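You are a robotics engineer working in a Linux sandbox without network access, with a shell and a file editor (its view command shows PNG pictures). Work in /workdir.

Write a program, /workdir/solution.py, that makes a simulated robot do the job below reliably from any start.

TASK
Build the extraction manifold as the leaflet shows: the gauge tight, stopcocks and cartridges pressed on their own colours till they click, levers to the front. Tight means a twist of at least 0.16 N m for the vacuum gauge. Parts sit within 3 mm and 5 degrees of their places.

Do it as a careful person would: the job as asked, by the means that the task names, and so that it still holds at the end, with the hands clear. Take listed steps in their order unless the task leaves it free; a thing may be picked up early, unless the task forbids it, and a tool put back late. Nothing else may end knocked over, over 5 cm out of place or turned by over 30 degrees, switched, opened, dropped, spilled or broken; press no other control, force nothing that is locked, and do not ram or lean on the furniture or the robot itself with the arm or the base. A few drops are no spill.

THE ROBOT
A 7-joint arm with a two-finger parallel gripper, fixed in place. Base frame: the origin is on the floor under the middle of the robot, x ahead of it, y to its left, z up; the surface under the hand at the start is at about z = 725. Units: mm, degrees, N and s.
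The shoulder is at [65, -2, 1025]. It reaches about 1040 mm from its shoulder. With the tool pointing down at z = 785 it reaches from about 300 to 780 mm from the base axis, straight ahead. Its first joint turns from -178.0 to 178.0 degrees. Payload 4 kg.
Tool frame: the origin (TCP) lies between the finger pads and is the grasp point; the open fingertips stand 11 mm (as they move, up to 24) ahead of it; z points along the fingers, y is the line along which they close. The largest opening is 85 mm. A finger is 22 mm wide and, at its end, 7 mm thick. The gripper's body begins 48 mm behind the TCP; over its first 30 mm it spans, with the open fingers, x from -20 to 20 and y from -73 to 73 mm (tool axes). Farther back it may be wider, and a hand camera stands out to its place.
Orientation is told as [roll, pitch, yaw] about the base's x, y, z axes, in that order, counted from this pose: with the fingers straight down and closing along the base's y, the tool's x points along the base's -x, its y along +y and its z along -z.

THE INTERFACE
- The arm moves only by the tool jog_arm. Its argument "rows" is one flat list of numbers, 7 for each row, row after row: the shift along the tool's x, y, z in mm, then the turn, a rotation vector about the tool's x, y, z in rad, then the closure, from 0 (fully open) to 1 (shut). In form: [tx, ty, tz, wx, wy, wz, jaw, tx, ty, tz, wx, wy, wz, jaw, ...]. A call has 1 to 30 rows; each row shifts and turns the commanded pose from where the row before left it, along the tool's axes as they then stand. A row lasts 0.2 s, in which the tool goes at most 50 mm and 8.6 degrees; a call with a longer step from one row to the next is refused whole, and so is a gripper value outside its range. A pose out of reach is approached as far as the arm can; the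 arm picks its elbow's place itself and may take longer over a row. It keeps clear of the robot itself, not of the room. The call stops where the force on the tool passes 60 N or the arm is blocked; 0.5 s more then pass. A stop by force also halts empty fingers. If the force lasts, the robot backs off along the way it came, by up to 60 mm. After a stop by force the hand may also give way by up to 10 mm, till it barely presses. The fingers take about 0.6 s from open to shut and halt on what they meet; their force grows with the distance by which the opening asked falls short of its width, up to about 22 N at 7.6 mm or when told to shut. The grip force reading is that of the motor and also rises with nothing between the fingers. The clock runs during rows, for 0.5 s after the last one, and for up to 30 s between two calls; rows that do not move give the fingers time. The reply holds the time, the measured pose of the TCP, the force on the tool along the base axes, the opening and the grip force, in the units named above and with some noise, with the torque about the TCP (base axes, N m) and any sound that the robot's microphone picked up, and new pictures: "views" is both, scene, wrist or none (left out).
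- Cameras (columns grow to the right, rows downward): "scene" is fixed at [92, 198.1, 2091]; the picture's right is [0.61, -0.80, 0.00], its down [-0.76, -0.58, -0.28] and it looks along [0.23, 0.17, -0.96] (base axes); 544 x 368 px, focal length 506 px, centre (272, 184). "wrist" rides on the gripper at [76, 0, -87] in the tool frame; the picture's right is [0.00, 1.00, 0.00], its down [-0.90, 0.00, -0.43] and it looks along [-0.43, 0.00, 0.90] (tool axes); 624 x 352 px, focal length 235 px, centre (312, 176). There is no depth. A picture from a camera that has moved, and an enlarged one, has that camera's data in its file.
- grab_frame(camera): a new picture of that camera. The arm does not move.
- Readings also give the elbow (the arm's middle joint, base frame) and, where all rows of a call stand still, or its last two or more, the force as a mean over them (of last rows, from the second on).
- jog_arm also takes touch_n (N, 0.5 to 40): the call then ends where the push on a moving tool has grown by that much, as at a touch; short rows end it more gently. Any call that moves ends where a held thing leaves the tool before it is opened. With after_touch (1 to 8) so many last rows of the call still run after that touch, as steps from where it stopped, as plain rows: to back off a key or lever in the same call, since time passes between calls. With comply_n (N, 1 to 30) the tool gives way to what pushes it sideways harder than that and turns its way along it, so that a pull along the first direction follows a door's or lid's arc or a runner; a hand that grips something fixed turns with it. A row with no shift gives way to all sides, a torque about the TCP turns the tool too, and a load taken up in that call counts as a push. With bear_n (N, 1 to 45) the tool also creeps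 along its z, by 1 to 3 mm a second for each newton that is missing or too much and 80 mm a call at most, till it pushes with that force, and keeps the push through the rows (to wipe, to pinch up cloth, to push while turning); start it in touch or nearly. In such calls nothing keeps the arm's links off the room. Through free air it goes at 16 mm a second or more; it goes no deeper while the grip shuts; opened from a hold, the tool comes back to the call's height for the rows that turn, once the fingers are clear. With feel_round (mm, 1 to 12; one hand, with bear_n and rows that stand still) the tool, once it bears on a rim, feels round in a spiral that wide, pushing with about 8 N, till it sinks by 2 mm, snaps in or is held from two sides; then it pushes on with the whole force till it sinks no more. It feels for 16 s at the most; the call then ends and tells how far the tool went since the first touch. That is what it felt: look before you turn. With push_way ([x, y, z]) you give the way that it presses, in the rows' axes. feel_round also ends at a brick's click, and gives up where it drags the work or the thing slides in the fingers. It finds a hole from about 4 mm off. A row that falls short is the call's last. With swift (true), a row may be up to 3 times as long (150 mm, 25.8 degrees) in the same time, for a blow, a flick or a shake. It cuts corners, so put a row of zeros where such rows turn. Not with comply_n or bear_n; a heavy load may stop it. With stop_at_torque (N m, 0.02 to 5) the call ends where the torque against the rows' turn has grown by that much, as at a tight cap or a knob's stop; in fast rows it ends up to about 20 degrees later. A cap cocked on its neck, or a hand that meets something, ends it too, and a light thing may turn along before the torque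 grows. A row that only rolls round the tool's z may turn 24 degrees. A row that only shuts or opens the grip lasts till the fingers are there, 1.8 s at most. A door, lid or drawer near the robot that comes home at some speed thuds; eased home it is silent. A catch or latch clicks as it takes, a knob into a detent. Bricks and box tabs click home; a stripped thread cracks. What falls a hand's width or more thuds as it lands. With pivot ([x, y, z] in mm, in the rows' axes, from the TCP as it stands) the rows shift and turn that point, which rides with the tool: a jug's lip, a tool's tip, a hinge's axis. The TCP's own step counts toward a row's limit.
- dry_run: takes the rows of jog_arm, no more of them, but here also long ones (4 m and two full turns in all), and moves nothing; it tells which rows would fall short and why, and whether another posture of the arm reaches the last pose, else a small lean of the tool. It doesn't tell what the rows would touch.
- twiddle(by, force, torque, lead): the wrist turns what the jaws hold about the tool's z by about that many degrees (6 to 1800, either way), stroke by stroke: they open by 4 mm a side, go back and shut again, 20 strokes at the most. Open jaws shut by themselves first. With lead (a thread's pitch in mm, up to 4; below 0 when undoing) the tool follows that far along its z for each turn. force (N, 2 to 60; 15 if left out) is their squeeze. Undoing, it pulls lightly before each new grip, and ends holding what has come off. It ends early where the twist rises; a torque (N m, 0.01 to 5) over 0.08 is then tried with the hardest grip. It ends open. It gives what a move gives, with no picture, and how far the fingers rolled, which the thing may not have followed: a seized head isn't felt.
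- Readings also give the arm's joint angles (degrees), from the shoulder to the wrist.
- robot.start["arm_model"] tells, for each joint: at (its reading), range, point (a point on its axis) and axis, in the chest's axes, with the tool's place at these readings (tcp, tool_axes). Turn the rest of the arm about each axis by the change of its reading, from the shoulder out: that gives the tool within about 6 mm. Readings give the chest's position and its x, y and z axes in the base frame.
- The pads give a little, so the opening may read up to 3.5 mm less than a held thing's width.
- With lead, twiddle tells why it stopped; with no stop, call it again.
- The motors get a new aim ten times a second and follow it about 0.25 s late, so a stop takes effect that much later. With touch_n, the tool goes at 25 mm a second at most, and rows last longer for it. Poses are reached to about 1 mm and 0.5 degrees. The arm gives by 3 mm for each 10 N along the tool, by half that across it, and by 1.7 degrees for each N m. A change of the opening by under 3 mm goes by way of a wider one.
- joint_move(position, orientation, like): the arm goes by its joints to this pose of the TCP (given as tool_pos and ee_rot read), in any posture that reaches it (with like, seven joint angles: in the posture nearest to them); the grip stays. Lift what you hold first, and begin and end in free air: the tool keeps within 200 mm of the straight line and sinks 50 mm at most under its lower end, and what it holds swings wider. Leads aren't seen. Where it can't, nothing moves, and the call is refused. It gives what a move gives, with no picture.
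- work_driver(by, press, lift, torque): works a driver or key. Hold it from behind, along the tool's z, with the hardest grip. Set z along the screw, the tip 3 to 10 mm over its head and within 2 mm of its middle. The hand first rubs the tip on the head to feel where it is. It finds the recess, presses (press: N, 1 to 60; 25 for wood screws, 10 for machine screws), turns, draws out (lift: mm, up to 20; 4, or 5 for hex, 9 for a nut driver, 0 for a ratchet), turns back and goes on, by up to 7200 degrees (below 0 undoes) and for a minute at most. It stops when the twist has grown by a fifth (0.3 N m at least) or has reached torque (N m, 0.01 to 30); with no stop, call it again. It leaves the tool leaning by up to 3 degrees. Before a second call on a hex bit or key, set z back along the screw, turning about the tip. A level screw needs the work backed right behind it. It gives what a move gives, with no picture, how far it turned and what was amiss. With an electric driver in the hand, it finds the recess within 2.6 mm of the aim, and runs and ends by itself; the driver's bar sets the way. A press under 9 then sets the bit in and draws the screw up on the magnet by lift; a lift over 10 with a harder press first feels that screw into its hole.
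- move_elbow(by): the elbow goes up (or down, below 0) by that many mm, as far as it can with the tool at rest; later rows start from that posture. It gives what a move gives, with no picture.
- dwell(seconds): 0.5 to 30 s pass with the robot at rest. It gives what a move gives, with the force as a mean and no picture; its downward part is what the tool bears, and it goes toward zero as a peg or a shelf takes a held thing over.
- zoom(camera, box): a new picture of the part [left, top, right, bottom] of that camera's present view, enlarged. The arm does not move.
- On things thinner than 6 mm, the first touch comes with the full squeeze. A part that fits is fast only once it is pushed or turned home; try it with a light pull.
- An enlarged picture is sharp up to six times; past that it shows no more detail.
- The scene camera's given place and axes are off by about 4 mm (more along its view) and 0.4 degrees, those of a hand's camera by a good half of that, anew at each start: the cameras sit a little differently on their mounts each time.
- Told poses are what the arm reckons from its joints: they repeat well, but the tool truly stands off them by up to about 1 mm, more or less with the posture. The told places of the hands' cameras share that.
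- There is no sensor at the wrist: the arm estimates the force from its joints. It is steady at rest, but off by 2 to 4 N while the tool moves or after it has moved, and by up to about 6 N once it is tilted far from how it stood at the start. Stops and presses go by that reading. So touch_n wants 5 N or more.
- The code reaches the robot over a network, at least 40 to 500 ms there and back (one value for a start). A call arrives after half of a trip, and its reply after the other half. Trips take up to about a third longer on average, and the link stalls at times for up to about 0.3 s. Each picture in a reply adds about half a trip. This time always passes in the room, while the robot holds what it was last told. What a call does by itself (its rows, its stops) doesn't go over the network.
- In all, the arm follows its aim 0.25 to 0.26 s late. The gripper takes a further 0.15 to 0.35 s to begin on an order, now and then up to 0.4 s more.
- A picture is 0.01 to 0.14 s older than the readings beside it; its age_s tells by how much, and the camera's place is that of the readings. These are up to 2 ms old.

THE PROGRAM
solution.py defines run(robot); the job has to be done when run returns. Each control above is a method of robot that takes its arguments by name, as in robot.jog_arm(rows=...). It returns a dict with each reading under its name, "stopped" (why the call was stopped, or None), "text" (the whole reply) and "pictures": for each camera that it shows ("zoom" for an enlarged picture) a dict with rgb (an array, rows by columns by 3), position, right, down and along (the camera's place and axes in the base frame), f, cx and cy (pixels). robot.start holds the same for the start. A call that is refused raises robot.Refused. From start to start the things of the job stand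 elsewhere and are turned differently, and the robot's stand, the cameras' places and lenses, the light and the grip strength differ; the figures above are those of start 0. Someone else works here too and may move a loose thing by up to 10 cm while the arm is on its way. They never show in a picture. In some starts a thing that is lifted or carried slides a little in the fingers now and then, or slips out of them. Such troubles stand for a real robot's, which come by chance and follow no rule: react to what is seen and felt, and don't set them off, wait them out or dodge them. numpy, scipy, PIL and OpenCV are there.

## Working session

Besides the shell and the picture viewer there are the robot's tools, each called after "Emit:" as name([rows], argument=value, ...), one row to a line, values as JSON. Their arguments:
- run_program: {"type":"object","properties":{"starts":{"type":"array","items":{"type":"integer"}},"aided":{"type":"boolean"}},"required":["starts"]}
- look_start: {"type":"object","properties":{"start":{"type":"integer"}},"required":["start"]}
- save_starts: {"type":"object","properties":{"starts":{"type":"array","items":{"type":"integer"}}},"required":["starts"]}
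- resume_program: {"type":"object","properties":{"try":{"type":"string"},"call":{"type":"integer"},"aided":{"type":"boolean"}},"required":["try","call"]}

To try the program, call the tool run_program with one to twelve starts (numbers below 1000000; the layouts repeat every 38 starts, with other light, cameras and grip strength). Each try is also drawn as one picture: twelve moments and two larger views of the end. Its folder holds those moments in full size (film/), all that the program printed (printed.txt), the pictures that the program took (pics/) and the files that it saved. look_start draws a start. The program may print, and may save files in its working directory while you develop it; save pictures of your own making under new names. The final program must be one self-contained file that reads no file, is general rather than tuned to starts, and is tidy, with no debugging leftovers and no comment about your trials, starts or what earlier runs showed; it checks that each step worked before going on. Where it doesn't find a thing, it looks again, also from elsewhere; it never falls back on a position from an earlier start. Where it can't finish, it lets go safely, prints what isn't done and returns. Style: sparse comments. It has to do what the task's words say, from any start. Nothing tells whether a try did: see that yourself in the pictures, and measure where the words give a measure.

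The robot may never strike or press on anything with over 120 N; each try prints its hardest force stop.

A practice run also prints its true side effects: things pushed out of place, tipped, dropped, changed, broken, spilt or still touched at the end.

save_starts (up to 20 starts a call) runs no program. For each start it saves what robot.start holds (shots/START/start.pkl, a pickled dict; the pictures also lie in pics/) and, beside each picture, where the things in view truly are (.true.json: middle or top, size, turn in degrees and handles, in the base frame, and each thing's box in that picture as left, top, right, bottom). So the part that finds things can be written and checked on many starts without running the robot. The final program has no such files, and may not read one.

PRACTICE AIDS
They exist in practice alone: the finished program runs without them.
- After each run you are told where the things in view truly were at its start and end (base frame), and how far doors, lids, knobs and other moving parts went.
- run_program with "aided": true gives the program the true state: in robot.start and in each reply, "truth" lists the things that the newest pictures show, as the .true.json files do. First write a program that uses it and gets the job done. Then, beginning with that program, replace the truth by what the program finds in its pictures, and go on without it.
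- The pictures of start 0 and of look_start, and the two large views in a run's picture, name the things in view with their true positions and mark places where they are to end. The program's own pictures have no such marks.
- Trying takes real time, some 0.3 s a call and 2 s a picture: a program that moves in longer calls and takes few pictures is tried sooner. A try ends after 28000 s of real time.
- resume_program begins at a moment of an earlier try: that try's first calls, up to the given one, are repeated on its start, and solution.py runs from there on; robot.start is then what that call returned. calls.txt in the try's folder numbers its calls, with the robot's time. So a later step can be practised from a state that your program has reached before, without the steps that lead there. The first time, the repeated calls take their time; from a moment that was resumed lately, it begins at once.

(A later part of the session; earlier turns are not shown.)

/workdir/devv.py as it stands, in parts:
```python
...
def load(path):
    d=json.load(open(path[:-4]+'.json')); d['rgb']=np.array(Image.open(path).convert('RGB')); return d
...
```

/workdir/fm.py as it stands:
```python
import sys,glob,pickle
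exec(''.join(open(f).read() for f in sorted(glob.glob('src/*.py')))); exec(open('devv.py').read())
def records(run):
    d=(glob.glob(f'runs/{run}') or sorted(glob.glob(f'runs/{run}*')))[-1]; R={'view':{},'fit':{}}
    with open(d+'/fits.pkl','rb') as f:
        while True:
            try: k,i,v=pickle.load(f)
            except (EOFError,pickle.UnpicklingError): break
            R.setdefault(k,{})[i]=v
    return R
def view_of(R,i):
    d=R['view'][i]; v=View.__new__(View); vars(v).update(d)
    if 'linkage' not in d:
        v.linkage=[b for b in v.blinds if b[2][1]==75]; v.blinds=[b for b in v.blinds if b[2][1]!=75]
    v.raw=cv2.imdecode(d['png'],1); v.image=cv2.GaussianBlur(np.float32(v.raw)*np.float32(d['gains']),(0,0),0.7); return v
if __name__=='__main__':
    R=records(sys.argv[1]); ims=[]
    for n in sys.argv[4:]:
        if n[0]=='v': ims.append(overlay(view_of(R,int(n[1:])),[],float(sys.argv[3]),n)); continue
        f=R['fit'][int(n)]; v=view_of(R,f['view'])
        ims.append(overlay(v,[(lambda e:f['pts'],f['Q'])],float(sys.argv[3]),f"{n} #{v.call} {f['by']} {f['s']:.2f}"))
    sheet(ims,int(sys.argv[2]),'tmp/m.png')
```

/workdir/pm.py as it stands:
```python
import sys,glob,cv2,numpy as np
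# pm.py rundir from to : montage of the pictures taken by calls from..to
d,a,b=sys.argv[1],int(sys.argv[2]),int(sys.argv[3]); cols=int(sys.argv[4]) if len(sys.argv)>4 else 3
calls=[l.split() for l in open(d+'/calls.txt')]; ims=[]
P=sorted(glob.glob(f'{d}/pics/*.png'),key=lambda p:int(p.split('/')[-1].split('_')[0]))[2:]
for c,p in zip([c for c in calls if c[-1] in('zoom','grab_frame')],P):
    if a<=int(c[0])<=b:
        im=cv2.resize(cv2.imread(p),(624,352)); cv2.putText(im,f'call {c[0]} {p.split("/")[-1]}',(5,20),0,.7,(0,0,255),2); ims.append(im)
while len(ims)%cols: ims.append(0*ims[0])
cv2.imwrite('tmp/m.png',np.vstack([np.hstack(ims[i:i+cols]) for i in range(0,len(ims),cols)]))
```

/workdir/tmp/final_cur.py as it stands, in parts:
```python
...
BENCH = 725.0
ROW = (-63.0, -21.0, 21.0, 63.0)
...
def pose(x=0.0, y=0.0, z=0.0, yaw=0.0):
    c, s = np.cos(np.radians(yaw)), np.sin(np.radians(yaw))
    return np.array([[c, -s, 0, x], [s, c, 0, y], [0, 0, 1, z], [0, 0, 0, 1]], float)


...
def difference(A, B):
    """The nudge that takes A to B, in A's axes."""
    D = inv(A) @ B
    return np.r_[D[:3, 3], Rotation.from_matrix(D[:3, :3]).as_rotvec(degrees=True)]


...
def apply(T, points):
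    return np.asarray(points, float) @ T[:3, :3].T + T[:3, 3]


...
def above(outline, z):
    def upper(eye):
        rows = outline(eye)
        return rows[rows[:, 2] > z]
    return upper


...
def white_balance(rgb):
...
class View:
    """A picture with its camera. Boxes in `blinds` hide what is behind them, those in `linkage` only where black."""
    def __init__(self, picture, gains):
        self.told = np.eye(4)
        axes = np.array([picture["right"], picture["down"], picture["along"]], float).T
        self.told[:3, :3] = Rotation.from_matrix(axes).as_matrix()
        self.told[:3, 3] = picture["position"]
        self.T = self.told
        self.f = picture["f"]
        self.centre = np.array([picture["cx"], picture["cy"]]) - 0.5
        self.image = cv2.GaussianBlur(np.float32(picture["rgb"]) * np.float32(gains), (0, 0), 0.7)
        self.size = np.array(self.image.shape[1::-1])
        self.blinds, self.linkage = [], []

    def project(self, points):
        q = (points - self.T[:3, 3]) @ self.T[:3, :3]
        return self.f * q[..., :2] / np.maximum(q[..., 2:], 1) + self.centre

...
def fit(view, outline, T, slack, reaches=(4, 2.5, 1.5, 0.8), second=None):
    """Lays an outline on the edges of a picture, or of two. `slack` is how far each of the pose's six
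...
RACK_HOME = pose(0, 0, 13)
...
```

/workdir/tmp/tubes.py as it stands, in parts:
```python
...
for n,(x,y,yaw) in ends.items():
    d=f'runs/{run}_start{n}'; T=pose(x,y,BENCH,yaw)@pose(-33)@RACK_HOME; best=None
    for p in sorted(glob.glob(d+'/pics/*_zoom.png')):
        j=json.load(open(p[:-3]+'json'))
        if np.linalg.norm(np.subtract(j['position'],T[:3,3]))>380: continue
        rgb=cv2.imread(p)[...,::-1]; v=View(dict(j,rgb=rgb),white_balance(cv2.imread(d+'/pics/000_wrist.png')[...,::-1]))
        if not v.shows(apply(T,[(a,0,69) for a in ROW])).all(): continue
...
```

View /workdir/tmp/m2.png

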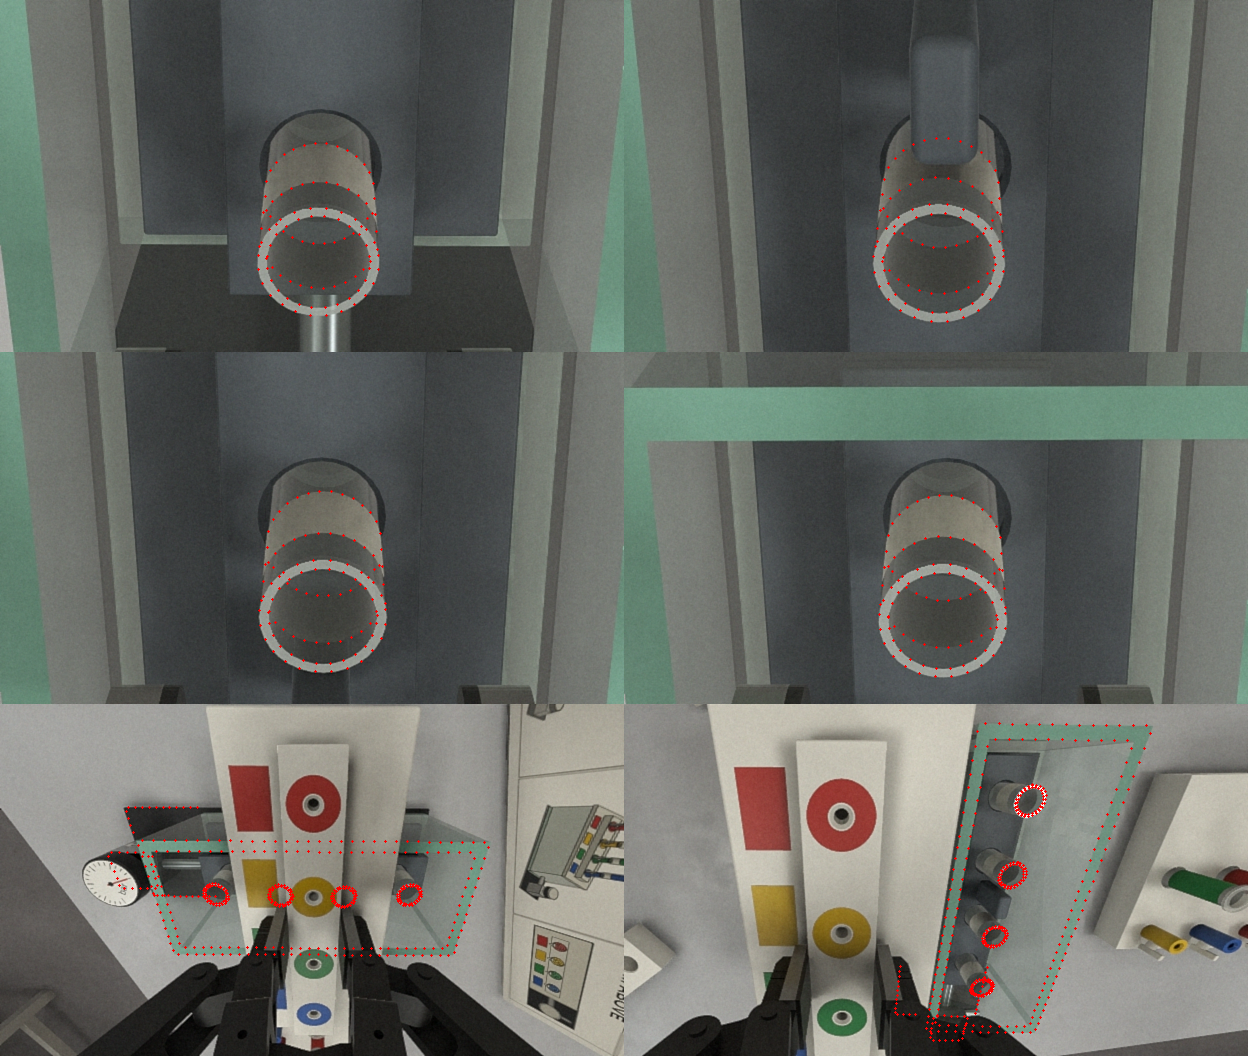

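Emit:
run_program(starts=[839,842,845,848,851,854,857,860,863,866,869,872])

```text
start 839: the program ran to its end; ended at 796 s after 429 calls; force stops 0; side effects: none; picture: runs/049_start839/film.png
truly, at the start (base frame, mm): vacuum tank middle [480.0, 381.0, 771.0], turned -145.0 degrees; grey tube rack middle [92.0, 536.0, 760.0], turned -47.0 degrees; collection tube middle [84.0, 651.0, 763.0], turned -37.0 degrees; collection tube middle [117.0, 626.0, 763.0], turned -37.0 degrees; collection tube middle [151.0, 601.0, 763.0], turned -37.0 degrees; collection tube middle [185.0, 576.0, 763.0], turned -37.0 degrees; manifold lid middle [283.0, 435.0, 739.0], turned -146.0 degrees; red stopcock middle [580.0, 199.0, 762.0], turned -38.0 degrees; red cartridge middle [596.0, 265.0, 763.0], turned -53.0 degrees; yellow stopcock middle [527.0, 268.0, 762.0], turned -73.0 degrees; yellow cartridge middle [646.0, 198.0, 763.0], turned -53.0 degrees; green stopcock middle [606.0, 165.0, 762.0], turned -23.0 degrees; green cartridge middle [570.0, 299.0, 763.0], turned -53.0 degrees; blue stopcock middle [553.0, 234.0, 762.0], turned -63.0 degrees; blue cartridge middle [621.0, 232.0, 763.0], turned -53.0 degrees; vacuum gauge middle [651.0, 281.0, 760.0], turned -53.0 degrees
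truly, at the end (base frame, mm): vacuum tank middle [480.0, 381.0, 771.0], turned -146.0 degrees; grey tube rack middle [508.0, 400.0, 773.0], turned -145.0 degrees; manifold lid middle [506.0, 399.0, 826.0], turned -146.0 degrees; red stopcock middle [556.0, 439.0, 849.0], turned -145.0 degrees; red cartridge middle [559.0, 435.0, 893.0], turned -31.0 degrees; yellow stopcock middle [521.0, 415.0, 849.0], turned -145.0 degrees; yellow cartridge middle [524.0, 411.0, 893.0], turned -31.0 degrees; green stopcock middle [486.0, 391.0, 849.0], turned -145.0 degrees; green cartridge middle [489.0, 388.0, 893.0], turned -56.0 degrees; blue stopcock middle [452.0, 368.0, 849.0], turned -146.0 degrees; blue cartridge middle [455.0, 364.0, 893.0], turned -31.0 degrees; vacuum gauge middle [386.0, 317.0, 774.0], turned 65.0 degrees; white fittings stand middle [611.0, 251.0, 739.0], turned -53.0 degrees; leaflet middle [658.0, 563.0, 858.0], turned -46.0 degrees
The manifold is built.

start 842: the program ran to its end; ended at 704 s after 442 calls; force stops 0; side effects: none; picture: runs/049_start842/film.png
truly, at the start (base frame, mm): vacuum tank middle [518.0, -44.0, 771.0], turned -2.0 degrees; grey tube rack middle [422.0, 145.0, 760.0], turned -174.0 degrees; collection tube middle [480.0, 389.0, 763.0], turned -128.0 degrees; collection tube middle [454.0, 355.0, 763.0], turned -128.0 degrees; collection tube middle [428.0, 322.0, 763.0], turned -128.0 degrees; collection tube middle [403.0, 289.0, 763.0], turned -128.0 degrees; manifold lid middle [582.0, 160.0, 739.0], turned -90.0 degrees; red stopcock middle [350.0, -255.0, 762.0], turned -68.0 degrees; red cartridge middle [397.0, -206.0, 763.0], turned -83.0 degrees; yellow stopcock middle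 [339.0, -169.0, 762.0], turned -103.0 degrees; yellow cartridge middle [408.0, -289.0, 763.0], turned -83.0 degrees; green stopcock middle [356.0, -298.0, 762.0], turned -53.0 degrees; green cartridge middle [391.0, -164.0, 763.0], turned -83.0 degrees; blue stopcock middle [344.0, -212.0, 762.0], turned -93.0 degrees; blue cartridge middle [402.0, -247.0, 763.0], turned -83.0 degrees; vacuum gauge middle [453.0, -219.0, 760.0], turned -83.0 degrees
truly, at the end (base frame, mm): vacuum tank middle [518.0, -43.0, 771.0], turned -3.0 degrees; grey tube rack middle [486.0, -42.0, 773.0], turned 177.0 degrees; manifold lid middle [484.0, -40.0, 826.0], turned -3.0 degrees; red stopcock middle [421.0, -42.0, 849.0], turned -2.0 degrees; red cartridge middle [421.0, -37.0, 893.0], turned -67.0 degrees; yellow stopcock middle [463.0, -44.0, 849.0], turned -3.0 degrees; yellow cartridge middle [463.0, -39.0, 893.0], turned -67.0 degrees; green stopcock middle [505.0, -46.0, 849.0], turned -3.0 degrees; green cartridge middle [505.0, -41.0, 893.0], turned -67.0 degrees; blue stopcock middle [547.0, -48.0, 849.0], turned -3.0 degrees; blue cartridge middle [547.0, -44.0, 893.0], turned -67.0 degrees; vacuum gauge middle [630.0, -48.0, 774.0], turned 14.0 degrees; leaflet middle [814.0, 57.0, 858.0], turned -85.0 degrees; white fittings stand middle [403.0, -226.0, 739.0], turned -83.0 degrees
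The manifold is built.

start 845: the program ran to its end; ended at 776 s after 442 calls; force stops 0; side effects: none; picture: runs/049_start845/film.png
truly, at the start (base frame, mm): vacuum tank middle [440.0, 467.0, 771.0], turned -126.0 degrees; grey tube rack middle [91.0, 564.0, 760.0], turned -37.0 degrees; collection tube middle [118.0, 675.0, 763.0], turned -43.0 degrees; collection tube middle [149.0, 646.0, 763.0], turned -43.0 degrees; collection tube middle [180.0, 617.0, 763.0], turned -43.0 degrees; collection tube middle [210.0, 588.0, 763.0], turned -43.0 degrees; manifold lid middle [291.0, 747.0, 739.0], turned 122.0 degrees; red stopcock middle [606.0, 221.0, 762.0], turned 0.0 degrees; red cartridge middle [578.0, 283.0, 763.0], turned -15.0 degrees; yellow stopcock middle [523.0, 243.0, 762.0], turned -35.0 degrees; yellow cartridge middle [659.0, 261.0, 763.0], turned -15.0 degrees; green stopcock middle [648.0, 210.0, 762.0], turned 15.0 degrees; green cartridge middle [538.0, 294.0, 763.0], turned -15.0 degrees; blue stopcock middle [564.0, 232.0, 762.0], turned -25.0 degrees; blue cartridge middle [619.0, 272.0, 763.0], turned -15.0 degrees; vacuum gauge middle [612.0, 330.0, 760.0], turned -15.0 degrees
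truly, at the end (base frame, mm): vacuum tank middle [440.0, 467.0, 771.0], turned -126.0 degrees; manifold lid middle [460.0, 494.0, 826.0], turned -126.0 degrees; red stopcock middle [493.0, 547.0, 849.0], turned -126.0 degrees; red cartridge middle [497.0, 545.0, 893.0], turned -5.0 degrees; yellow stopcock middle [468.0, 514.0, 849.0], turned -126.0 degrees; yellow cartridge middle [472.0, 511.0, 893.0], turned 25.0 degrees; green stopcock middle [443.0, 480.0, 849.0], turned -127.0 degrees; green cartridge middle [447.0, 477.0, 893.0], turned -8.0 degrees; blue stopcock middle [419.0, 446.0, 849.0], turned -126.0 degrees; blue cartridge middle [422.0, 443.0, 893.0], turned 24.0 degrees; vacuum gauge middle [373.0, 376.0, 774.0], turned 70.0 degrees; white fittings stand middle [599.0, 282.0, 739.0], turned -15.0 degrees; leaflet middle [565.0, 780.0, 858.0], turned -45.0 degrees; white tube stand middle [164.0, 632.0, 738.0], turned -43.0 degrees
The manifold is built.

start 848: the program ran to its end; ended at 829 s after 430 calls; force stops 0; side effects: none; picture: runs/049_start848/film.png
truly, at the start (base frame, mm): vacuum tank middle [252.0, 441.0, 771.0], turned 35.0 degrees; grey tube rack middle [21.0, 486.0, 760.0], turned -44.0 degrees; collection tube middle [20.0, 647.0, 763.0], turned -41.0 degrees; collection tube middle [51.0, 619.0, 763.0], turned -41.0 degrees; collection tube middle [83.0, 592.0, 763.0], turned -41.0 degrees; collection tube middle [114.0, 564.0, 763.0], turned -41.0 degrees; manifold lid middle [138.0, 763.0, 739.0], turned 71.0 degrees; red stopcock middle [476.0, 51.0, 762.0], turned -32.0 degrees; red cartridge middle [485.0, 119.0, 763.0], turned -47.0 degrees; yellow stopcock middle [417.0, 115.0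, 762.0], turned -67.0 degrees; yellow cartridge middle [542.0, 58.0, 763.0], turned -47.0 degrees; green stopcock middle [506.0, 20.0, 762.0], turned -17.0 degrees; green cartridge middle [456.0, 150.0, 763.0], turned -47.0 degrees; blue stopcock middle [446.0, 84.0, 762.0], turned -57.0 degrees; blue cartridge middle [514.0, 88.0, 763.0], turned -47.0 degrees; vacuum gauge middle [539.0, 141.0, 760.0], turned -47.0 degrees
truly, at the end (base frame, mm): vacuum tank middle [252.0, 441.0, 771.0], turned 35.0 degrees; grey tube rack middle [225.0, 422.0, 773.0], turned -145.0 degrees; manifold lid middle [225.0, 421.0, 826.0], turned 35.0 degrees; red stopcock middle [176.0, 381.0, 849.0], turned 35.0 degrees; red cartridge middle [173.0, 385.0, 893.0], turned 6.0 degrees; yellow stopcock middle [210.0, 405.0, 849.0], turned 35.0 degrees; yellow cartridge middle [208.0, 409.0, 893.0], turned 10.0 degrees; green stopcock middle [245.0, 429.0, 849.0], turned 34.0 degrees; green cartridge middle [242.0, 433.0, 893.0], turned 6.0 degrees; blue stopcock middle [279.0, 453.0, 849.0], turned 34.0 degrees; blue cartridge middle [277.0, 457.0, 893.0], turned 9.0 degrees; vacuum gauge middle [345.0, 505.0, 774.0], turned 81.0 degrees; leaflet middle [494.0, 617.0, 858.0], turned -39.0 degrees; white tube stand middle [67.0, 605.0, 738.0], turned -41.0 degrees
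The manifold is built.

start 851: the program ran to its end; ended at 645 s after 426 calls; force stops 0; side effects: none; picture: runs/049_start851/film.png
truly, at the start (base frame, mm): vacuum tank middle [232.0, 517.0, 771.0], turned -146.0 degrees; grey tube rack middle [-29.0, 641.0, 760.0], turned -45.0 degrees; collection tube middle [-9.0, 744.0, 763.0], turned -43.0 degrees; collection tube middle [22.0, 715.0, 763.0], turned -43.0 degrees; collection tube middle [53.0, 687.0, 763.0], turned -43.0 degrees; collection tube middle [84.0, 658.0, 763.0], turned -43.0 degrees; manifold lid middle [149.0, 790.0, 739.0], turned 92.0 degrees; red stopcock middle [422.0, 347.0, 762.0], turned -26.0 degrees; red cartridge middle [424.0, 415.0, 763.0], turned -41.0 degrees; yellow stopcock middle [357.0, 405.0, 762.0], turned -61.0 degrees; yellow cartridge middle [487.0, 360.0, 763.0], turned -41.0 degrees; green stopcock middle [455.0, 319.0, 762.0], turned -11.0 degrees; green cartridge middle [393.0, 443.0, 763.0], turned -41.0 degrees; blue stopcock middle [389.0, 376.0, 762.0], turned -51.0 degrees; blue cartridge middle [456.0, 387.0, 763.0], turned -41.0 degrees; vacuum gauge middle [476.0, 442.0, 760.0], turned -41.0 degrees
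truly, at the end (base frame, mm): vacuum tank middle [232.0, 517.0, 771.0], turned -146.0 degrees; grey tube rack middle [258.0, 535.0, 773.0], turned -146.0 degrees; manifold lid middle [260.0, 535.0, 826.0], turned -146.0 degrees; red stopcock middle [310.0, 574.0, 849.0], turned -147.0 degrees; red cartridge middle [312.0, 570.0, 893.0], turned -31.0 degrees; yellow stopcock middle [275.0, 551.0, 849.0], turned -147.0 degrees; yellow cartridge middle [277.0, 547.0, 893.0], turned -31.0 degrees; green stopcock middle [240.0, 527.0, 849.0], turned -146.0 degrees; green cartridge middle [242.0, 524.0, 893.0], turned -32.0 degrees; blue stopcock middle [205.0, 504.0, 849.0], turned -147.0 degrees; blue cartridge middle [207.0, 500.0, 893.0], turned -31.0 degrees; vacuum gauge middle [138.0, 455.0, 774.0], turned 100.0 degrees; white fittings stand middle [443.0, 404.0, 739.0], turned -41.0 degrees; white tube stand middle [38.0, 701.0, 738.0], turned -43.0 degrees; leaflet middle [492.0, 773.0, 858.0], turned -39.0 degrees
The manifold is built.

start 854: the program ran to its end; ended at 641 s after 417 calls; force stops 0; side effects: none; picture: runs/049_start854/film.png
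truly, at the start (base frame, mm): vacuum tank middle [377.0, 442.0, 771.0], turned -124.0 degrees; grey tube rack middle [71.0, 537.0, 760.0], turned -38.0 degrees; collection tube middle [85.0, 641.0, 763.0], turned -44.0 degrees; collection tube middle [116.0, 612.0, 763.0], turned -44.0 degrees; collection tube middle [146.0, 583.0, 763.0], turned -44.0 degrees; collection tube middle [176.0, 553.0, 763.0], turned -44.0 degrees; manifold lid middle [225.0, 656.0, 739.0], turned 146.0 degrees; red stopcock middle [463.0, 238.0, 762.0], turned -34.0 degrees; red cartridge middle [474.0, 305.0, 763.0], turned -49.0 degrees; yellow stopcock middle [406.0, 303.0, 762.0], turned -69.0 degrees; yellow cartridge middle [529.0, 241.0, 763.0], turned -49.0 degrees; green stopcock middle [492.0, 205.0, 762.0], turned -19.0 degrees; green cartridge middle [447.0, 336.0, 763.0], turned -49.0 degrees; blue stopcock middle [434.0, 271.0, 762.0], turned -59.0 degrees; blue cartridge middle [502.0, 273.0, 763.0], turned -49.0 degrees; vacuum gauge middle [529.0, 324.0, 760.0], turned -49.0 degrees
truly, at the end (base frame, mm): vacuum tank middle [377.0, 442.0, 771.0], turned -124.0 degrees; grey tube rack middle [395.0, 468.0, 773.0], turned -125.0 degrees; manifold lid middle [395.0, 468.0, 826.0], turned -124.0 degrees; red stopcock middle [427.0, 523.0, 849.0], turned -124.0 degrees; red cartridge middle [431.0, 520.0, 893.0], turned -34.0 degrees; yellow stopcock middle [403.0, 488.0, 849.0], turned -124.0 degrees; yellow cartridge middle [407.0, 485.0, 893.0], turned -13.0 degrees; green stopcock middle [380.0, 454.0, 849.0], turned -125.0 degrees; green cartridge middle [384.0, 451.0, 893.0], turned -35.0 degrees; blue stopcock middle [356.0, 419.0, 849.0], turned -124.0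 degrees; blue cartridge middle [360.0, 416.0, 893.0], turned -57.0 degrees; vacuum gauge middle [313.0, 348.0, 774.0], turned 74.0 degrees; white fittings stand middle [491.0, 291.0, 739.0], turned -49.0 degrees; white tube stand middle [131.0, 597.0, 738.0], turned -44.0 degrees; leaflet middle [649.0, 675.0, 858.0], turned -39.0 degrees
The manifold is built.

start 857: the program ran to its end; ended at 719 s after 455 calls; force stops 0; side effects: none; picture: runs/049_start857/film.png
truly, at the start (base frame, mm): vacuum tank middle [479.0, 453.0, 771.0], turned -6.0 degrees; grey tube rack middle [272.0, 533.0, 760.0], turned -134.0 degrees; collection tube middle [129.0, 686.0, 763.0], turned -33.0 degrees; collection tube middle [164.0, 663.0, 763.0], turned -33.0 degrees; collection tube middle [199.0, 640.0, 763.0], turned -33.0 degrees; collection tube middle [235.0, 617.0, 763.0], turned -33.0 degrees; manifold lid middle [249.0, 853.0, 739.0], turned 13.0 degrees; red stopcock middle [649.0, 241.0, 762.0], turned -44.0 degrees; red cartridge middle [672.0, 305.0, 763.0], turned -59.0 degrees; yellow stopcock middle [605.0, 316.0, 762.0], turned -79.0 degrees; yellow cartridge middle [715.0, 233.0, 763.0], turned -59.0 degrees; green stopcock middle [671.0, 204.0, 762.0], turned -29.0 degrees; green cartridge middle [651.0, 341.0, 763.0], turned -59.0 degrees; blue stopcock middle [627.0, 279.0, 762.0], turned -69.0 degrees; blue cartridge middle [694.0, 269.0, 763.0], turned -59.0 degrees; vacuum gauge middle [730.0, 315.0, 760.0], turned -59.0 degrees
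truly, at the end (base frame, mm): vacuum tank middle [479.0, 453.0, 771.0], turned -6.0 degrees; grey tube rack middle [447.0, 457.0, 773.0], turned 173.0 degrees; manifold lid middle [446.0, 456.0, 826.0], turned -7.0 degrees; red stopcock middle [383.0, 458.0, 849.0], turned -6.0 degrees; red cartridge middle [384.0, 463.0, 893.0], turned -32.0 degrees; yellow stopcock middle [425.0, 454.0, 849.0], turned -6.0 degrees; yellow cartridge middle [426.0, 458.0, 893.0], turned -32.0 degrees; green stopcock middle [467.0, 449.0, 849.0], turned -7.0 degrees; green cartridge middle [467.0, 453.0, 893.0], turned -31.0 degrees; blue stopcock middle [509.0, 444.0, 849.0], turned -6.0 degrees; blue cartridge middle [509.0, 449.0, 893.0], turned -32.0 degrees; vacuum gauge middle [591.0, 440.0, 774.0], turned 90.0 degrees; leaflet middle [683.0, 679.0, 858.0], turned -41.0 degrees; white fittings stand middle [686.0, 289.0, 739.0], turned -59.0 degrees
The manifold is built.

start 860: the program ran to its end; ended at 796 s after 442 calls; force stops 0; side effects: none; picture: runs/049_start860/film.png
truly, at the start (base frame, mm): vacuum tank middle [509.0, -47.0, 771.0], turned -13.0 degrees; grey tube rack middle [368.0, 278.0, 760.0], turned 70.0 degrees; collection tube middle [481.0, 389.0, 763.0], turned -74.0 degrees; collection tube middle [492.0, 349.0, 763.0], turned -74.0 degrees; collection tube middle [504.0, 308.0, 763.0], turned -74.0 degrees; collection tube middle [515.0, 268.0, 763.0], turned -74.0 degrees; manifold lid middle [682.0, 315.0, 739.0], turned -178.0 degrees; red stopcock middle [371.0, -269.0, 762.0], turned -81.0 degrees; red cartridge middle [428.0, -231.0, 763.0], turned -96.0 degrees; yellow stopcock middle [380.0, -182.0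, 762.0], turned -116.0 degrees; yellow cartridge middle [419.0, -315.0, 763.0], turned -96.0 degrees; green stopcock middle [367.0, -312.0, 762.0], turned -66.0 degrees; green cartridge middle [432.0, -190.0, 763.0], turned -96.0 degrees; blue stopcock middle [375.0, -225.0, 762.0], turned -106.0 degrees; blue cartridge middle [423.0, -273.0, 763.0], turned -96.0 degrees; vacuum gauge middle [479.0, -258.0, 760.0], turned -96.0 degrees
truly, at the end (base frame, mm): vacuum tank middle [509.0, -47.0, 771.0], turned -13.0 degrees; grey tube rack middle [477.0, -40.0, 773.0], turned -13.0 degrees; manifold lid middle [476.0, -40.0, 826.0], turned -13.0 degrees; red stopcock middle [414.0, -30.0, 849.0], turned -15.0 degrees; red cartridge middle [415.0, -25.0, 893.0], turned -78.0 degrees; yellow stopcock middle [455.0, -40.0, 849.0], turned -12.0 degrees; yellow cartridge middle [456.0, -35.0, 893.0], turned -78.0 degrees; green stopcock middle [496.0, -49.0, 849.0], turned -13.0 degrees; green cartridge middle [497.0, -44.0, 893.0], turned -78.0 degrees; blue stopcock middle [537.0, -59.0, 849.0], turned -13.0 degrees; blue cartridge middle [538.0, -54.0, 893.0], turned -78.0 degrees; vacuum gauge middle [619.0, -72.0, 774.0], turned 9.0 degrees; leaflet middle [803.0, -48.0, 858.0], turned -91.0 degrees; white fittings stand middle [430.0, -254.0, 739.0], turned -97.0 degrees
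gauge: it slipped out of the fingers
The manifold is built.

start 863: the program ran to its end; ended at 717 s after 425 calls; force stops 0; side effects: none; picture: runs/049_start863/film.png
truly, at the start (base frame, mm): vacuum tank middle [298.0, 488.0, 771.0], turned -176.0 degrees; grey tube rack middle [25.0, 609.0, 760.0], turned -49.0 degrees; collection tube middle [76.0, 677.0, 763.0], turned -45.0 degrees; collection tube middle [105.0, 648.0, 763.0], turned -45.0 degrees; collection tube middle [135.0, 618.0, 763.0], turned -45.0 degrees; collection tube middle [165.0, 589.0, 763.0], turned -45.0 degrees; manifold lid middle [174.0, 754.0, 739.0], turned -28.0 degrees; red stopcock middle [457.0, 192.0, 762.0], turned -12.0 degrees; red cartridge middle [443.0, 259.0, 763.0], turned -27.0 degrees; yellow stopcock middle [380.0, 232.0, 762.0], turned -47.0 degrees; yellow cartridge middle [518.0, 221.0, 763.0], turned -27.0 degrees; green stopcock middle [496.0, 173.0, 762.0], turned 3.0 degrees; green cartridge middle [406.0, 278.0, 763.0], turned -27.0 degrees; blue stopcock middle [418.0, 212.0, 762.0], turned -37.0 degrees; blue cartridge middle [480.0, 240.0, 763.0], turned -27.0 degrees; vacuum gauge middle [486.0, 297.0, 760.0], turned -27.0 degrees
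truly, at the end (base frame, mm): vacuum tank middle [298.0, 488.0, 771.0], turned -176.0 degrees; grey tube rack middle [332.0, 491.0, 773.0], turned 4.0 degrees; manifold lid middle [332.0, 490.0, 826.0], turned -176.0 degrees; red stopcock middle [394.0, 500.0, 849.0], turned -177.0 degrees; red cartridge middle [395.0, 495.0, 893.0], turned 5.0 degrees; yellow stopcock middle [353.0, 497.0, 849.0], turned -175.0 degrees; yellow cartridge middle [353.0, 492.0, 893.0], turned 4.0 degrees; green stopcock middle [311.0, 493.0, 849.0], turned -176.0 degrees; green cartridge middle [311.0, 489.0, 893.0], turned 4.0 degrees; blue stopcock middle [269.0, 490.0, 849.0], turned -176.0 degrees; blue cartridge middle [269.0, 486.0, 893.0], turned 4.0 degrees; vacuum gauge middle [186.0, 479.0, 774.0], turned 95.0 degrees; white tube stand middle [120.0, 633.0, 738.0], turned -45.0 degrees; white fittings stand middle [463.0, 253.0, 739.0], turned -27.0 degrees; leaflet middle [504.0, 792.0, 858.0], turned -55.0 degrees
The manifold is built.

start 866: the program ran to its end; ended at 689 s after 427 calls; force stops 0; side effects: none; picture: runs/049_start866/film.png
truly, at the start (base frame, mm): vacuum tank middle [456.0, 420.0, 771.0], turned -48.0 degrees; grey tube rack middle [66.0, 661.0, 760.0], turned -59.0 degrees; collection tube middle [149.0, 478.0, 763.0], turned -18.0 degrees; collection tube middle [189.0, 465.0, 763.0], turned -18.0 degrees; collection tube middle [228.0, 451.0, 763.0], turned -18.0 degrees; collection tube middle [268.0, 438.0, 763.0], turned -18.0 degrees; manifold lid middle [267.0, 718.0, 739.0], turned -133.0 degrees; red stopcock middle [652.0, 173.0, 762.0], turned -3.0 degrees; red cartridge middle [628.0, 237.0,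 763.0], turned -18.0 degrees; yellow stopcock middle [570.0, 201.0, 762.0], turned -38.0 degrees; yellow cartridge middle [707.0, 211.0, 763.0], turned -18.0 degrees; green stopcock middle [693.0, 160.0, 762.0], turned 12.0 degrees; green cartridge middle [588.0, 250.0, 763.0], turned -18.0 degrees; blue stopcock middle [610.0, 187.0, 762.0], turned -28.0 degrees; blue cartridge middle [668.0, 224.0, 763.0], turned -18.0 degrees; vacuum gauge middle [664.0, 281.0, 760.0], turned -18.0 degrees
truly, at the end (base frame, mm): vacuum tank middle [456.0, 420.0, 771.0], turned -48.0 degrees; grey tube rack middle [434.0, 445.0, 773.0], turned -48.0 degrees; manifold lid middle [435.0, 444.0, 826.0], turned -48.0 degrees; red stopcock middle [389.0, 488.0, 849.0], turned -48.0 degrees; red cartridge middle [392.0, 491.0, 893.0], turned 17.0 degrees; yellow stopcock middle [417.0, 457.0, 849.0], turned -48.0 degrees; yellow cartridge middle [420.0, 460.0, 893.0], turned 17.0 degrees; green stopcock middle [445.0, 426.0, 849.0], turned -49.0 degrees; green cartridge middle [449.0, 429.0, 893.0], turned 16.0 degrees; blue stopcock middle [473.0, 394.0, 849.0], turned -49.0 degrees; blue cartridge middle [477.0, 398.0, 893.0], turned 17.0 degrees; vacuum gauge middle [532.0, 336.0, 774.0], turned 55.0 degrees; leaflet middle [646.0, 605.0, 858.0], turned -34.0 degrees; white fittings stand middle [649.0, 234.0, 739.0], turned -18.0 degrees; white tube stand middle [208.0, 458.0, 738.0], turned -18.0 degrees
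The manifold is built.

start 869: the program ran to its end; ended at 712 s after 418 calls; force stops 0; side effects: none; picture: runs/049_start869/film.png
truly, at the start (base frame, mm): vacuum tank middle [505.0, 390.0, 771.0], turned -114.0 degrees; grey tube rack middle [75.0, 684.0, 760.0], turned -28.0 degrees; collection tube middle [228.0, 629.0, 763.0], turned -31.0 degrees; collection tube middle [265.0, 608.0, 763.0], turned -31.0 degrees; collection tube middle [301.0, 586.0, 763.0], turned -31.0 degrees; collection tube middle [337.0, 565.0, 763.0], turned -31.0 degrees; manifold lid middle [393.0, 662.0, 739.0], turned -40.0 degrees; red stopcock middle [638.0, 182.0, 762.0], turned -54.0 degrees; red cartridge middle [672.0, 241.0, 763.0], turned -69.0 degrees; yellow stopcock middle [607.0, 263.0, 762.0], turned -89.0 degrees; yellow cartridge middle [701.0, 162.0, 763.0], turned -69.0 degrees; green stopcock middle [654.0, 142.0, 762.0], turned -39.0 degrees; green cartridge middle [657.0, 280.0, 763.0], turned -69.0 degrees; blue stopcock middle [622.0, 223.0, 762.0], turned -79.0 degrees; blue cartridge middle [686.0, 202.0, 763.0], turned -69.0 degrees; vacuum gauge middle [729.0, 241.0, 760.0], turned -69.0 degrees
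truly, at the end (base frame, mm): vacuum tank middle [505.0, 391.0, 771.0], turned -114.0 degrees; manifold lid middle [520.0, 421.0, 826.0], turned -114.0 degrees; red stopcock middle [541.0, 480.0, 849.0], turned -114.0 degrees; red cartridge middle [545.0, 478.0, 893.0], turned -51.0 degrees; yellow stopcock middle [524.0, 442.0, 849.0], turned -114.0 degrees; yellow cartridge middle [528.0, 440.0, 893.0], turned -52.0 degrees; green stopcock middle [507.0, 403.0, 849.0], turned -114.0 degrees; green cartridge middle [511.0, 402.0, 893.0], turned -50.0 degrees; blue stopcock middle [489.0, 365.0, 849.0], turned -114.0 degrees; blue cartridge middle [494.0, 363.0, 893.0], turned -51.0 degrees; vacuum gauge middle [459.0, 288.0, 774.0], turned 56.0 degrees; white fittings stand middle [683.0, 223.0, 739.0], turned -69.0 degrees; leaflet middle [741.0, 619.0, 858.0], turned -53.0 degrees; white tube stand middle [283.0, 597.0, 738.0], turned -31.0 degrees
The manifold is built.

start 872: the program ran to its end; ended at 902 s after 460 calls; force stops 0; side effects: none; picture: runs/049_start872/film.png
truly, at the start (base frame, mm): vacuum tank middle [483.0, 308.0, 771.0], turned 4.0 degrees; grey tube rack middle [220.0, 409.0, 760.0], turned 109.0 degrees; collection tube middle [235.0, 601.0, 763.0], turned -46.0 degrees; collection tube middle [264.0, 571.0, 763.0], turned -46.0 degrees; collection tube middle [293.0, 540.0, 763.0], turned -46.0 degrees; collection tube middle [322.0, 510.0, 763.0], turned -46.0 degrees; manifold lid middle [419.0, 679.0, 739.0], turned 155.0 degrees; red stopcock middle [663.0, -12.0, 762.0], turned -12.0 degrees; red cartridge middle [648.0, 54.0, 763.0], turned -27.0 degrees; yellow stopcock middle [586.0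, 27.0, 762.0], turned -47.0 degrees; yellow cartridge middle [723.0, 16.0, 763.0], turned -27.0 degrees; green stopcock middle [702.0, -31.0, 762.0], turned 3.0 degrees; green cartridge middle [611.0, 73.0, 763.0], turned -27.0 degrees; blue stopcock middle [624.0, 7.0, 762.0], turned -37.0 degrees; blue cartridge middle [686.0, 35.0, 763.0], turned -27.0 degrees; vacuum gauge middle [691.0, 93.0, 760.0], turned -27.0 degrees
truly, at the end (base frame, mm): vacuum tank middle [483.0, 308.0, 771.0], turned 4.0 degrees; grey tube rack middle [451.0, 305.0, 773.0], turned 4.0 degrees; manifold lid middle [450.0, 305.0, 826.0], turned 4.0 degrees; red stopcock middle [387.0, 296.0, 849.0], turned 4.0 degrees; red cartridge middle [387.0, 301.0, 893.0], turned 4.0 degrees; yellow stopcock middle [429.0, 299.0, 849.0], turned 3.0 degrees; yellow cartridge middle [429.0, 304.0, 893.0], turned 3.0 degrees; green stopcock middle [471.0, 302.0, 849.0], turned 4.0 degrees; green cartridge middle [471.0, 306.0, 893.0], turned 4.0 degrees; blue stopcock middle [513.0, 304.0, 849.0], turned 3.0 degrees; blue cartridge middle [513.0, 309.0, 893.0], turned -17.0 degrees; vacuum gauge middle [596.0, 315.0, 774.0], turned 50.0 degrees; leaflet middle [739.0, 500.0, 858.0], turned -31.0 degrees; white fittings stand middle [669.0, 48.0, 739.0], turned -27.0 degrees; white tube stand middle [279.0, 556.0, 738.0], turned -46.0 degrees
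The manifold is built.
```

```bash
cd /workdir && ./py tmp/tubes.py 049 "{839:(480,381,-145.5),842:(518,-43,-3),845:(440,467,-126),848:(252,441,35),851:(232,517,-146),854:(377,442,-124),857:(479,453,-6),860:(509,-47,-13),863:(298,488,-176),866:(456,420,-48),869:(505,391,-114),872:(483,308,4)}"; cat > tmp/mm.py <<'E'
from off import *
E={839:((480,381,-146),(508,400),(506,399,-146),[(556,439,-145),(521,415,-145),(486,391,-145),(452,368,-146)],[(559,435),(524,411),(489,388),(455,364)],(386,317)),
842:((518,-43,-3),(486,-42),(484,-40,-3),[(421,-42,-2),(463,-44,-3),(505,-46,-3),(547,-48,-3)],[(421,-37),(463,-39),(505,-41),(547,-44)],(630,-48)),
845:((440,467,-126),None,(460,494,-126),[(493,547,-126),(468,514,-126),(443,480,-127),(419,446,-126)],[(497,545),(472,511),(447,477),(422,443)],(373,376)),
848:((252,441,35),(225,422),(225,421,35),[(176,381,35),(210,405,35),(245,429,34),(279,453,34)],[(173,385),(208,409),(242,433),(277,457)],(345,505)),
851:((232,517,-146),(258,535),(260,535,-146),[(310,574,-147),(275,551,-147),(240,527,-146),(205,504,-147)],[(312,570),(277,547),(242,524),(207,500)],(138,455)),
854:((377,442,-124),(395,468),(395,468,-124),[(427,523,-124),(403,488,-124),(380,454,-125),(356,419,-124)],[(431,520),(407,485),(384,451),(360,416)],(313,348)),
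857:((479,453,-6),(447,457),(446,456,-7),[(383,458,-6),(425,454,-6),(467,449,-7),(509,444,-6)],[(384,463),(426,458),(467,453),(509,449)],(591,440)),
860:((509,-47,-13),(477,-40),(476,-40,-13),[(414,-30,-15),(455,-40,-12),(496,-49,-13),(537,-59,-13)],[(415,-25),(456,-35),(497,-44),(538,-54)],(619,-72)),
863:((298,488,-176),(332,491),(332,490,-176),[(394,500,-177),(353,497,-175),(311,493,-176),(269,490,-176)],[(395,495),(353,492),(311,489),(269,486)],(186,479)),
866:((456,420,-48),(434,445),(435,444,-48),[(389,488,-48),(417,457,-48),(445,426,-49),(473,394,-49)],[(392,491),(420,460),(449,429),(477,398)],(532,336)),
869:((505,391,-114),None,(520,421,-114),[(541,480,-114),(524,442,-114),(507,403,-114),(489,365,-114)],[(545,478),(528,440),(511,402),(494,363)],(459,288)),
872:((483,308,4),(451,305),(450,305,4),[(387,296,4),(429,299,3),(471,302,4),(513,304,3)],[(387,301),(429,304),(471,306),(513,309)],(596,315))}
for n,(t,r,l,S,C,g) in E.items():
    T=pose(t[0],t[1],0,t[2])@pose(-33); off=lambda p,x,y=0: float(np.hypot(*(apply(T,(x,y,0))[:2]-p[:2])))
    print(n,'rack',r and round(off(r,0),1),'lid %.1f'%off(l,0),'cocks %.1f'%max(off(s,x,-4.7) for s,x in zip(S,ROW)),'deg',max(abs(s[2]-t[2]) for s in S),'carts %.1f'%max(off(c,x) for c,x in zip(C,ROW)),'gauge %.1f'%off(g,146))
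E
./py tmp/mm.py; cp tmp/m.png tmp/m3.png; python3 pm.py runs/049_start860 24 75 4; python3 -c "
import cv2; a=cv2.imread('tmp/m.png'); print(a.shape); cv2.imwrite('tmp/m2.png',cv2.resize(a,None,fx=.6,fy=.6,interpolation=cv2.INTER_AREA))"
```

```text
839 218_zoom.png share 0.16 rim off (mm) [0.8, 0.5, 1.3, 0.6]
842 248_zoom.png share 0.47 rim off (mm) [1.2, 1.3, 1.4, 1.3]
845 187_zoom.png share 0.14 rim off (mm) [0.4, 0.5, 0.1, 0.9]
848 233_zoom.png share 0.64 rim off (mm) [1.3, 1.5, 0.6, 1.0]
851 227_zoom.png share 0.38 rim off (mm) [0.1, 0.7, 0.9, 1.3]
854 228_zoom.png share 0.83 rim off (mm) [1.9, 1.4, 1.7, 1.6]
857 258_zoom.png share 0.34 rim off (mm) [1.7, 1.0, 1.3, 1.4]
860 259_zoom.png share 0.71 rim off (mm) [0.0, 0.2, 0.3, 1.0]
863 230_zoom.png share 0.30 rim off (mm) [2.2, 1.8, 1.9, 0.3]
866 234_zoom.png share 0.80 rim off (mm) [1.2, 0.8, 0.8, 0.5]
869 182_zoom.png share 0.14 rim off (mm) [1.3, 1.2, 0.8, 2.4]
872 275_zoom.png share 0.67 rim off (mm) [0.9, 1.0, 0.4, 0.5]
839 rack 0.8 lid 1.4 cocks 1.5 deg 1 carts 1.0 gauge 0.9
842 rack 1.2 lid 1.6 cocks 1.5 deg 1 carts 1.7 gauge 1.2
845 rack None lid 0.7 cocks 0.7 deg 1 carts 0.7 gauge 0.7
848 rack 0.1 lid 1.1 cocks 1.4 deg 1 carts 1.3 gauge 0.9
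851 rack 1.4 lid 0.8 cocks 1.2 deg 1 carts 0.8 gauge 1.2
854 rack 1.4 lid 1.4 cocks 1.4 deg 1 carts 1.8 gauge 0.9
857 rack 1.0 lid 0.5 cocks 1.4 deg 1 carts 1.3 gauge 1.2
860 rack 0.5 lid 0.9 cocks 0.7 deg 2 carts 0.6 gauge 0.4
863 rack 1.3 lid 1.1 cocks 1.6 deg 1 carts 1.3 gauge 1.3
866 rack 0.5 lid 1.2 cocks 0.8 deg 1 carts 1.0 gauge 0.4
869 rack None lid 1.6 cocks 1.7 deg 0 carts 1.3 gauge 0.2
872 rack 1.2 lid 0.7 cocks 1.4 deg 1 carts 1.2 gauge 0.9
(1408, 2496, 3)
```

View /workdir/tmp/m3.png

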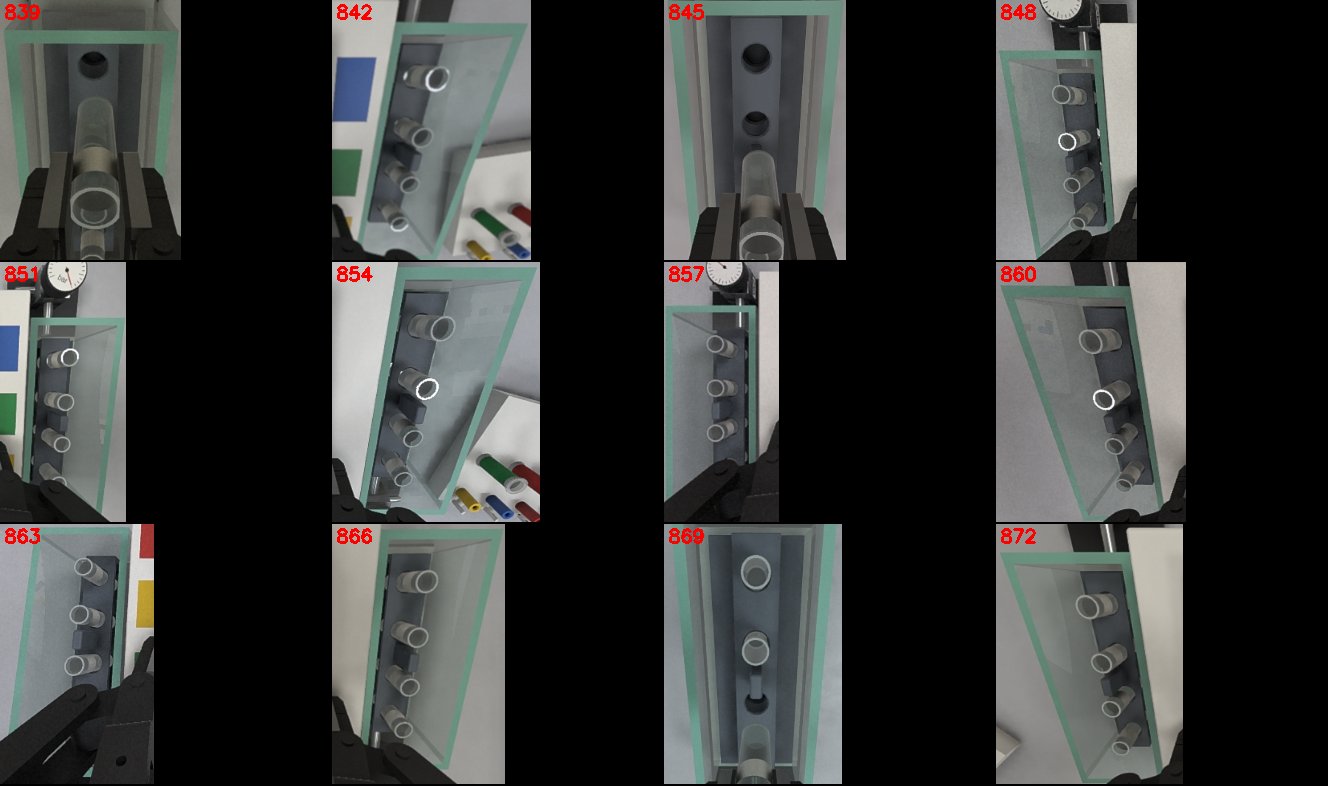

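View /workdir/tmp/m2.png

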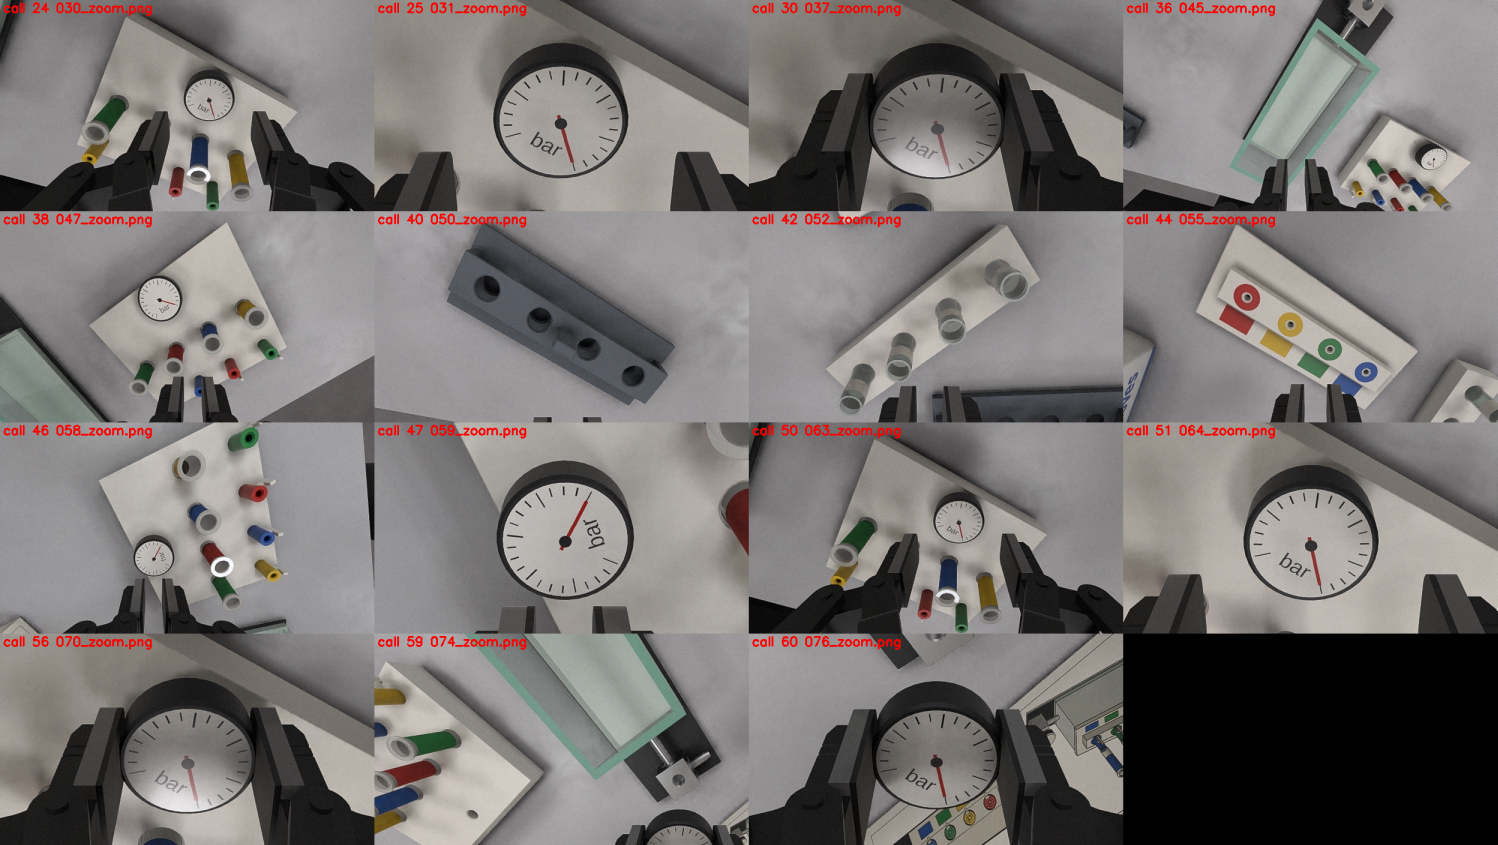

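```bash
cd /workdir && cat > tmp/tubes2.py <<'E'
from off import *
run=sys.argv[1]; ends=eval(sys.argv[2]); rows=[]; o=above(tube_outline,40)
for n,(x,y,yaw) in ends.items():
    d=f'runs/{run}_start{n}'; g=white_balance(cv2.imread(d+'/pics/000_wrist.png')[...,::-1]); ims=[]; out=[]
    for a in ROW:
        T=pose(x,y,BENCH,yaw)@pose(-33)@RACK_HOME@pose(a,0,3); best=(None,-1,None)
        for p in sorted(glob.glob(d+'/pics/*_zoom.png')):
            j=json.load(open(p[:-3]+'json'))
            if np.linalg.norm(np.subtract(j['position'],T[:3,3]))>260 or j['f']<700: continue
            im=cv2.imread(p); v=View(dict(j,rgb=im[...,::-1]),g)
            if np.linalg.norm(v.project(apply(T,(0,0,40)))-v.size/2)>0.12*v.size[0]: continue
            F,sh=max((fit(v,o,T@pose(a,b),(3,3,3,0,0,0),(2.5,1.5,.8)) for a in (-4,0,4) for b in (-4,0,4)),key=lambda f:f[1])
            if sh>best[1]: best=F,sh,p
        F,sh,p=best; out.append(f'{p[-12:-9]} {sh:.2f} {np.round(difference(T,F)[:3],1)}')
        im=cv2.resize(cv2.imread(p),(312,176),interpolation=cv2.INTER_AREA); cv2.putText(im,f'{n}/{p[-12:-9]}',(4,16),0,.5,(0,0,255),2); ims.append(im)
    print(n,' | '.join(out)); rows.append(np.hstack(ims))
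cv2.imwrite('tmp/m2.png',np.vstack(rows))
E
./py tmp/tubes2.py 049 "{839:(480,381,-145.5),845:(440,467,-126),857:(479,453,-6),863:(298,488,-176),869:(505,391,-114)}"
```

```text
839 228 0.92 [ 2.  -0.3  4.5] | 206 0.79 [ 2.  -0.5  4.5] | 182 0.85 [2.3 0.6 4.6] | 158 0.89 [ 2.5 -0.5  4.6]
845 223 0.91 [-2.4  3.9  5.5] | 198 0.77 [-1.6  4.2  5.7] | 175 0.85 [-2.5  5.4  5.7] | 151 0.87 [-1.7  4.9  5.5]
857 221 0.92 [-0.4  2.8  4.4] | 195 0.81 [ 3.1 -0.1  5. ] | 172 0.43 [ 6.8  2.8 -8.3] | 147 0.92 [ 2.2 -0.3  4.6]
863 151 0.84 [0.6 0.  4.2] | 175 0.79 [1.1 0.4 4.6] | 197 0.84 [-3.4 -2.2  4.7] | 217 0.89 [-3.8 -0.7  4.5]
869 148 0.92 [ 1.1 -0.7 -1.9] | 170 0.78 [ 0.4 -1.  -1.4] | 193 0.85 [ 0.8 -1.2 -1.4] | 217 0.94 [ 1.1 -0.7 -1.7]
```

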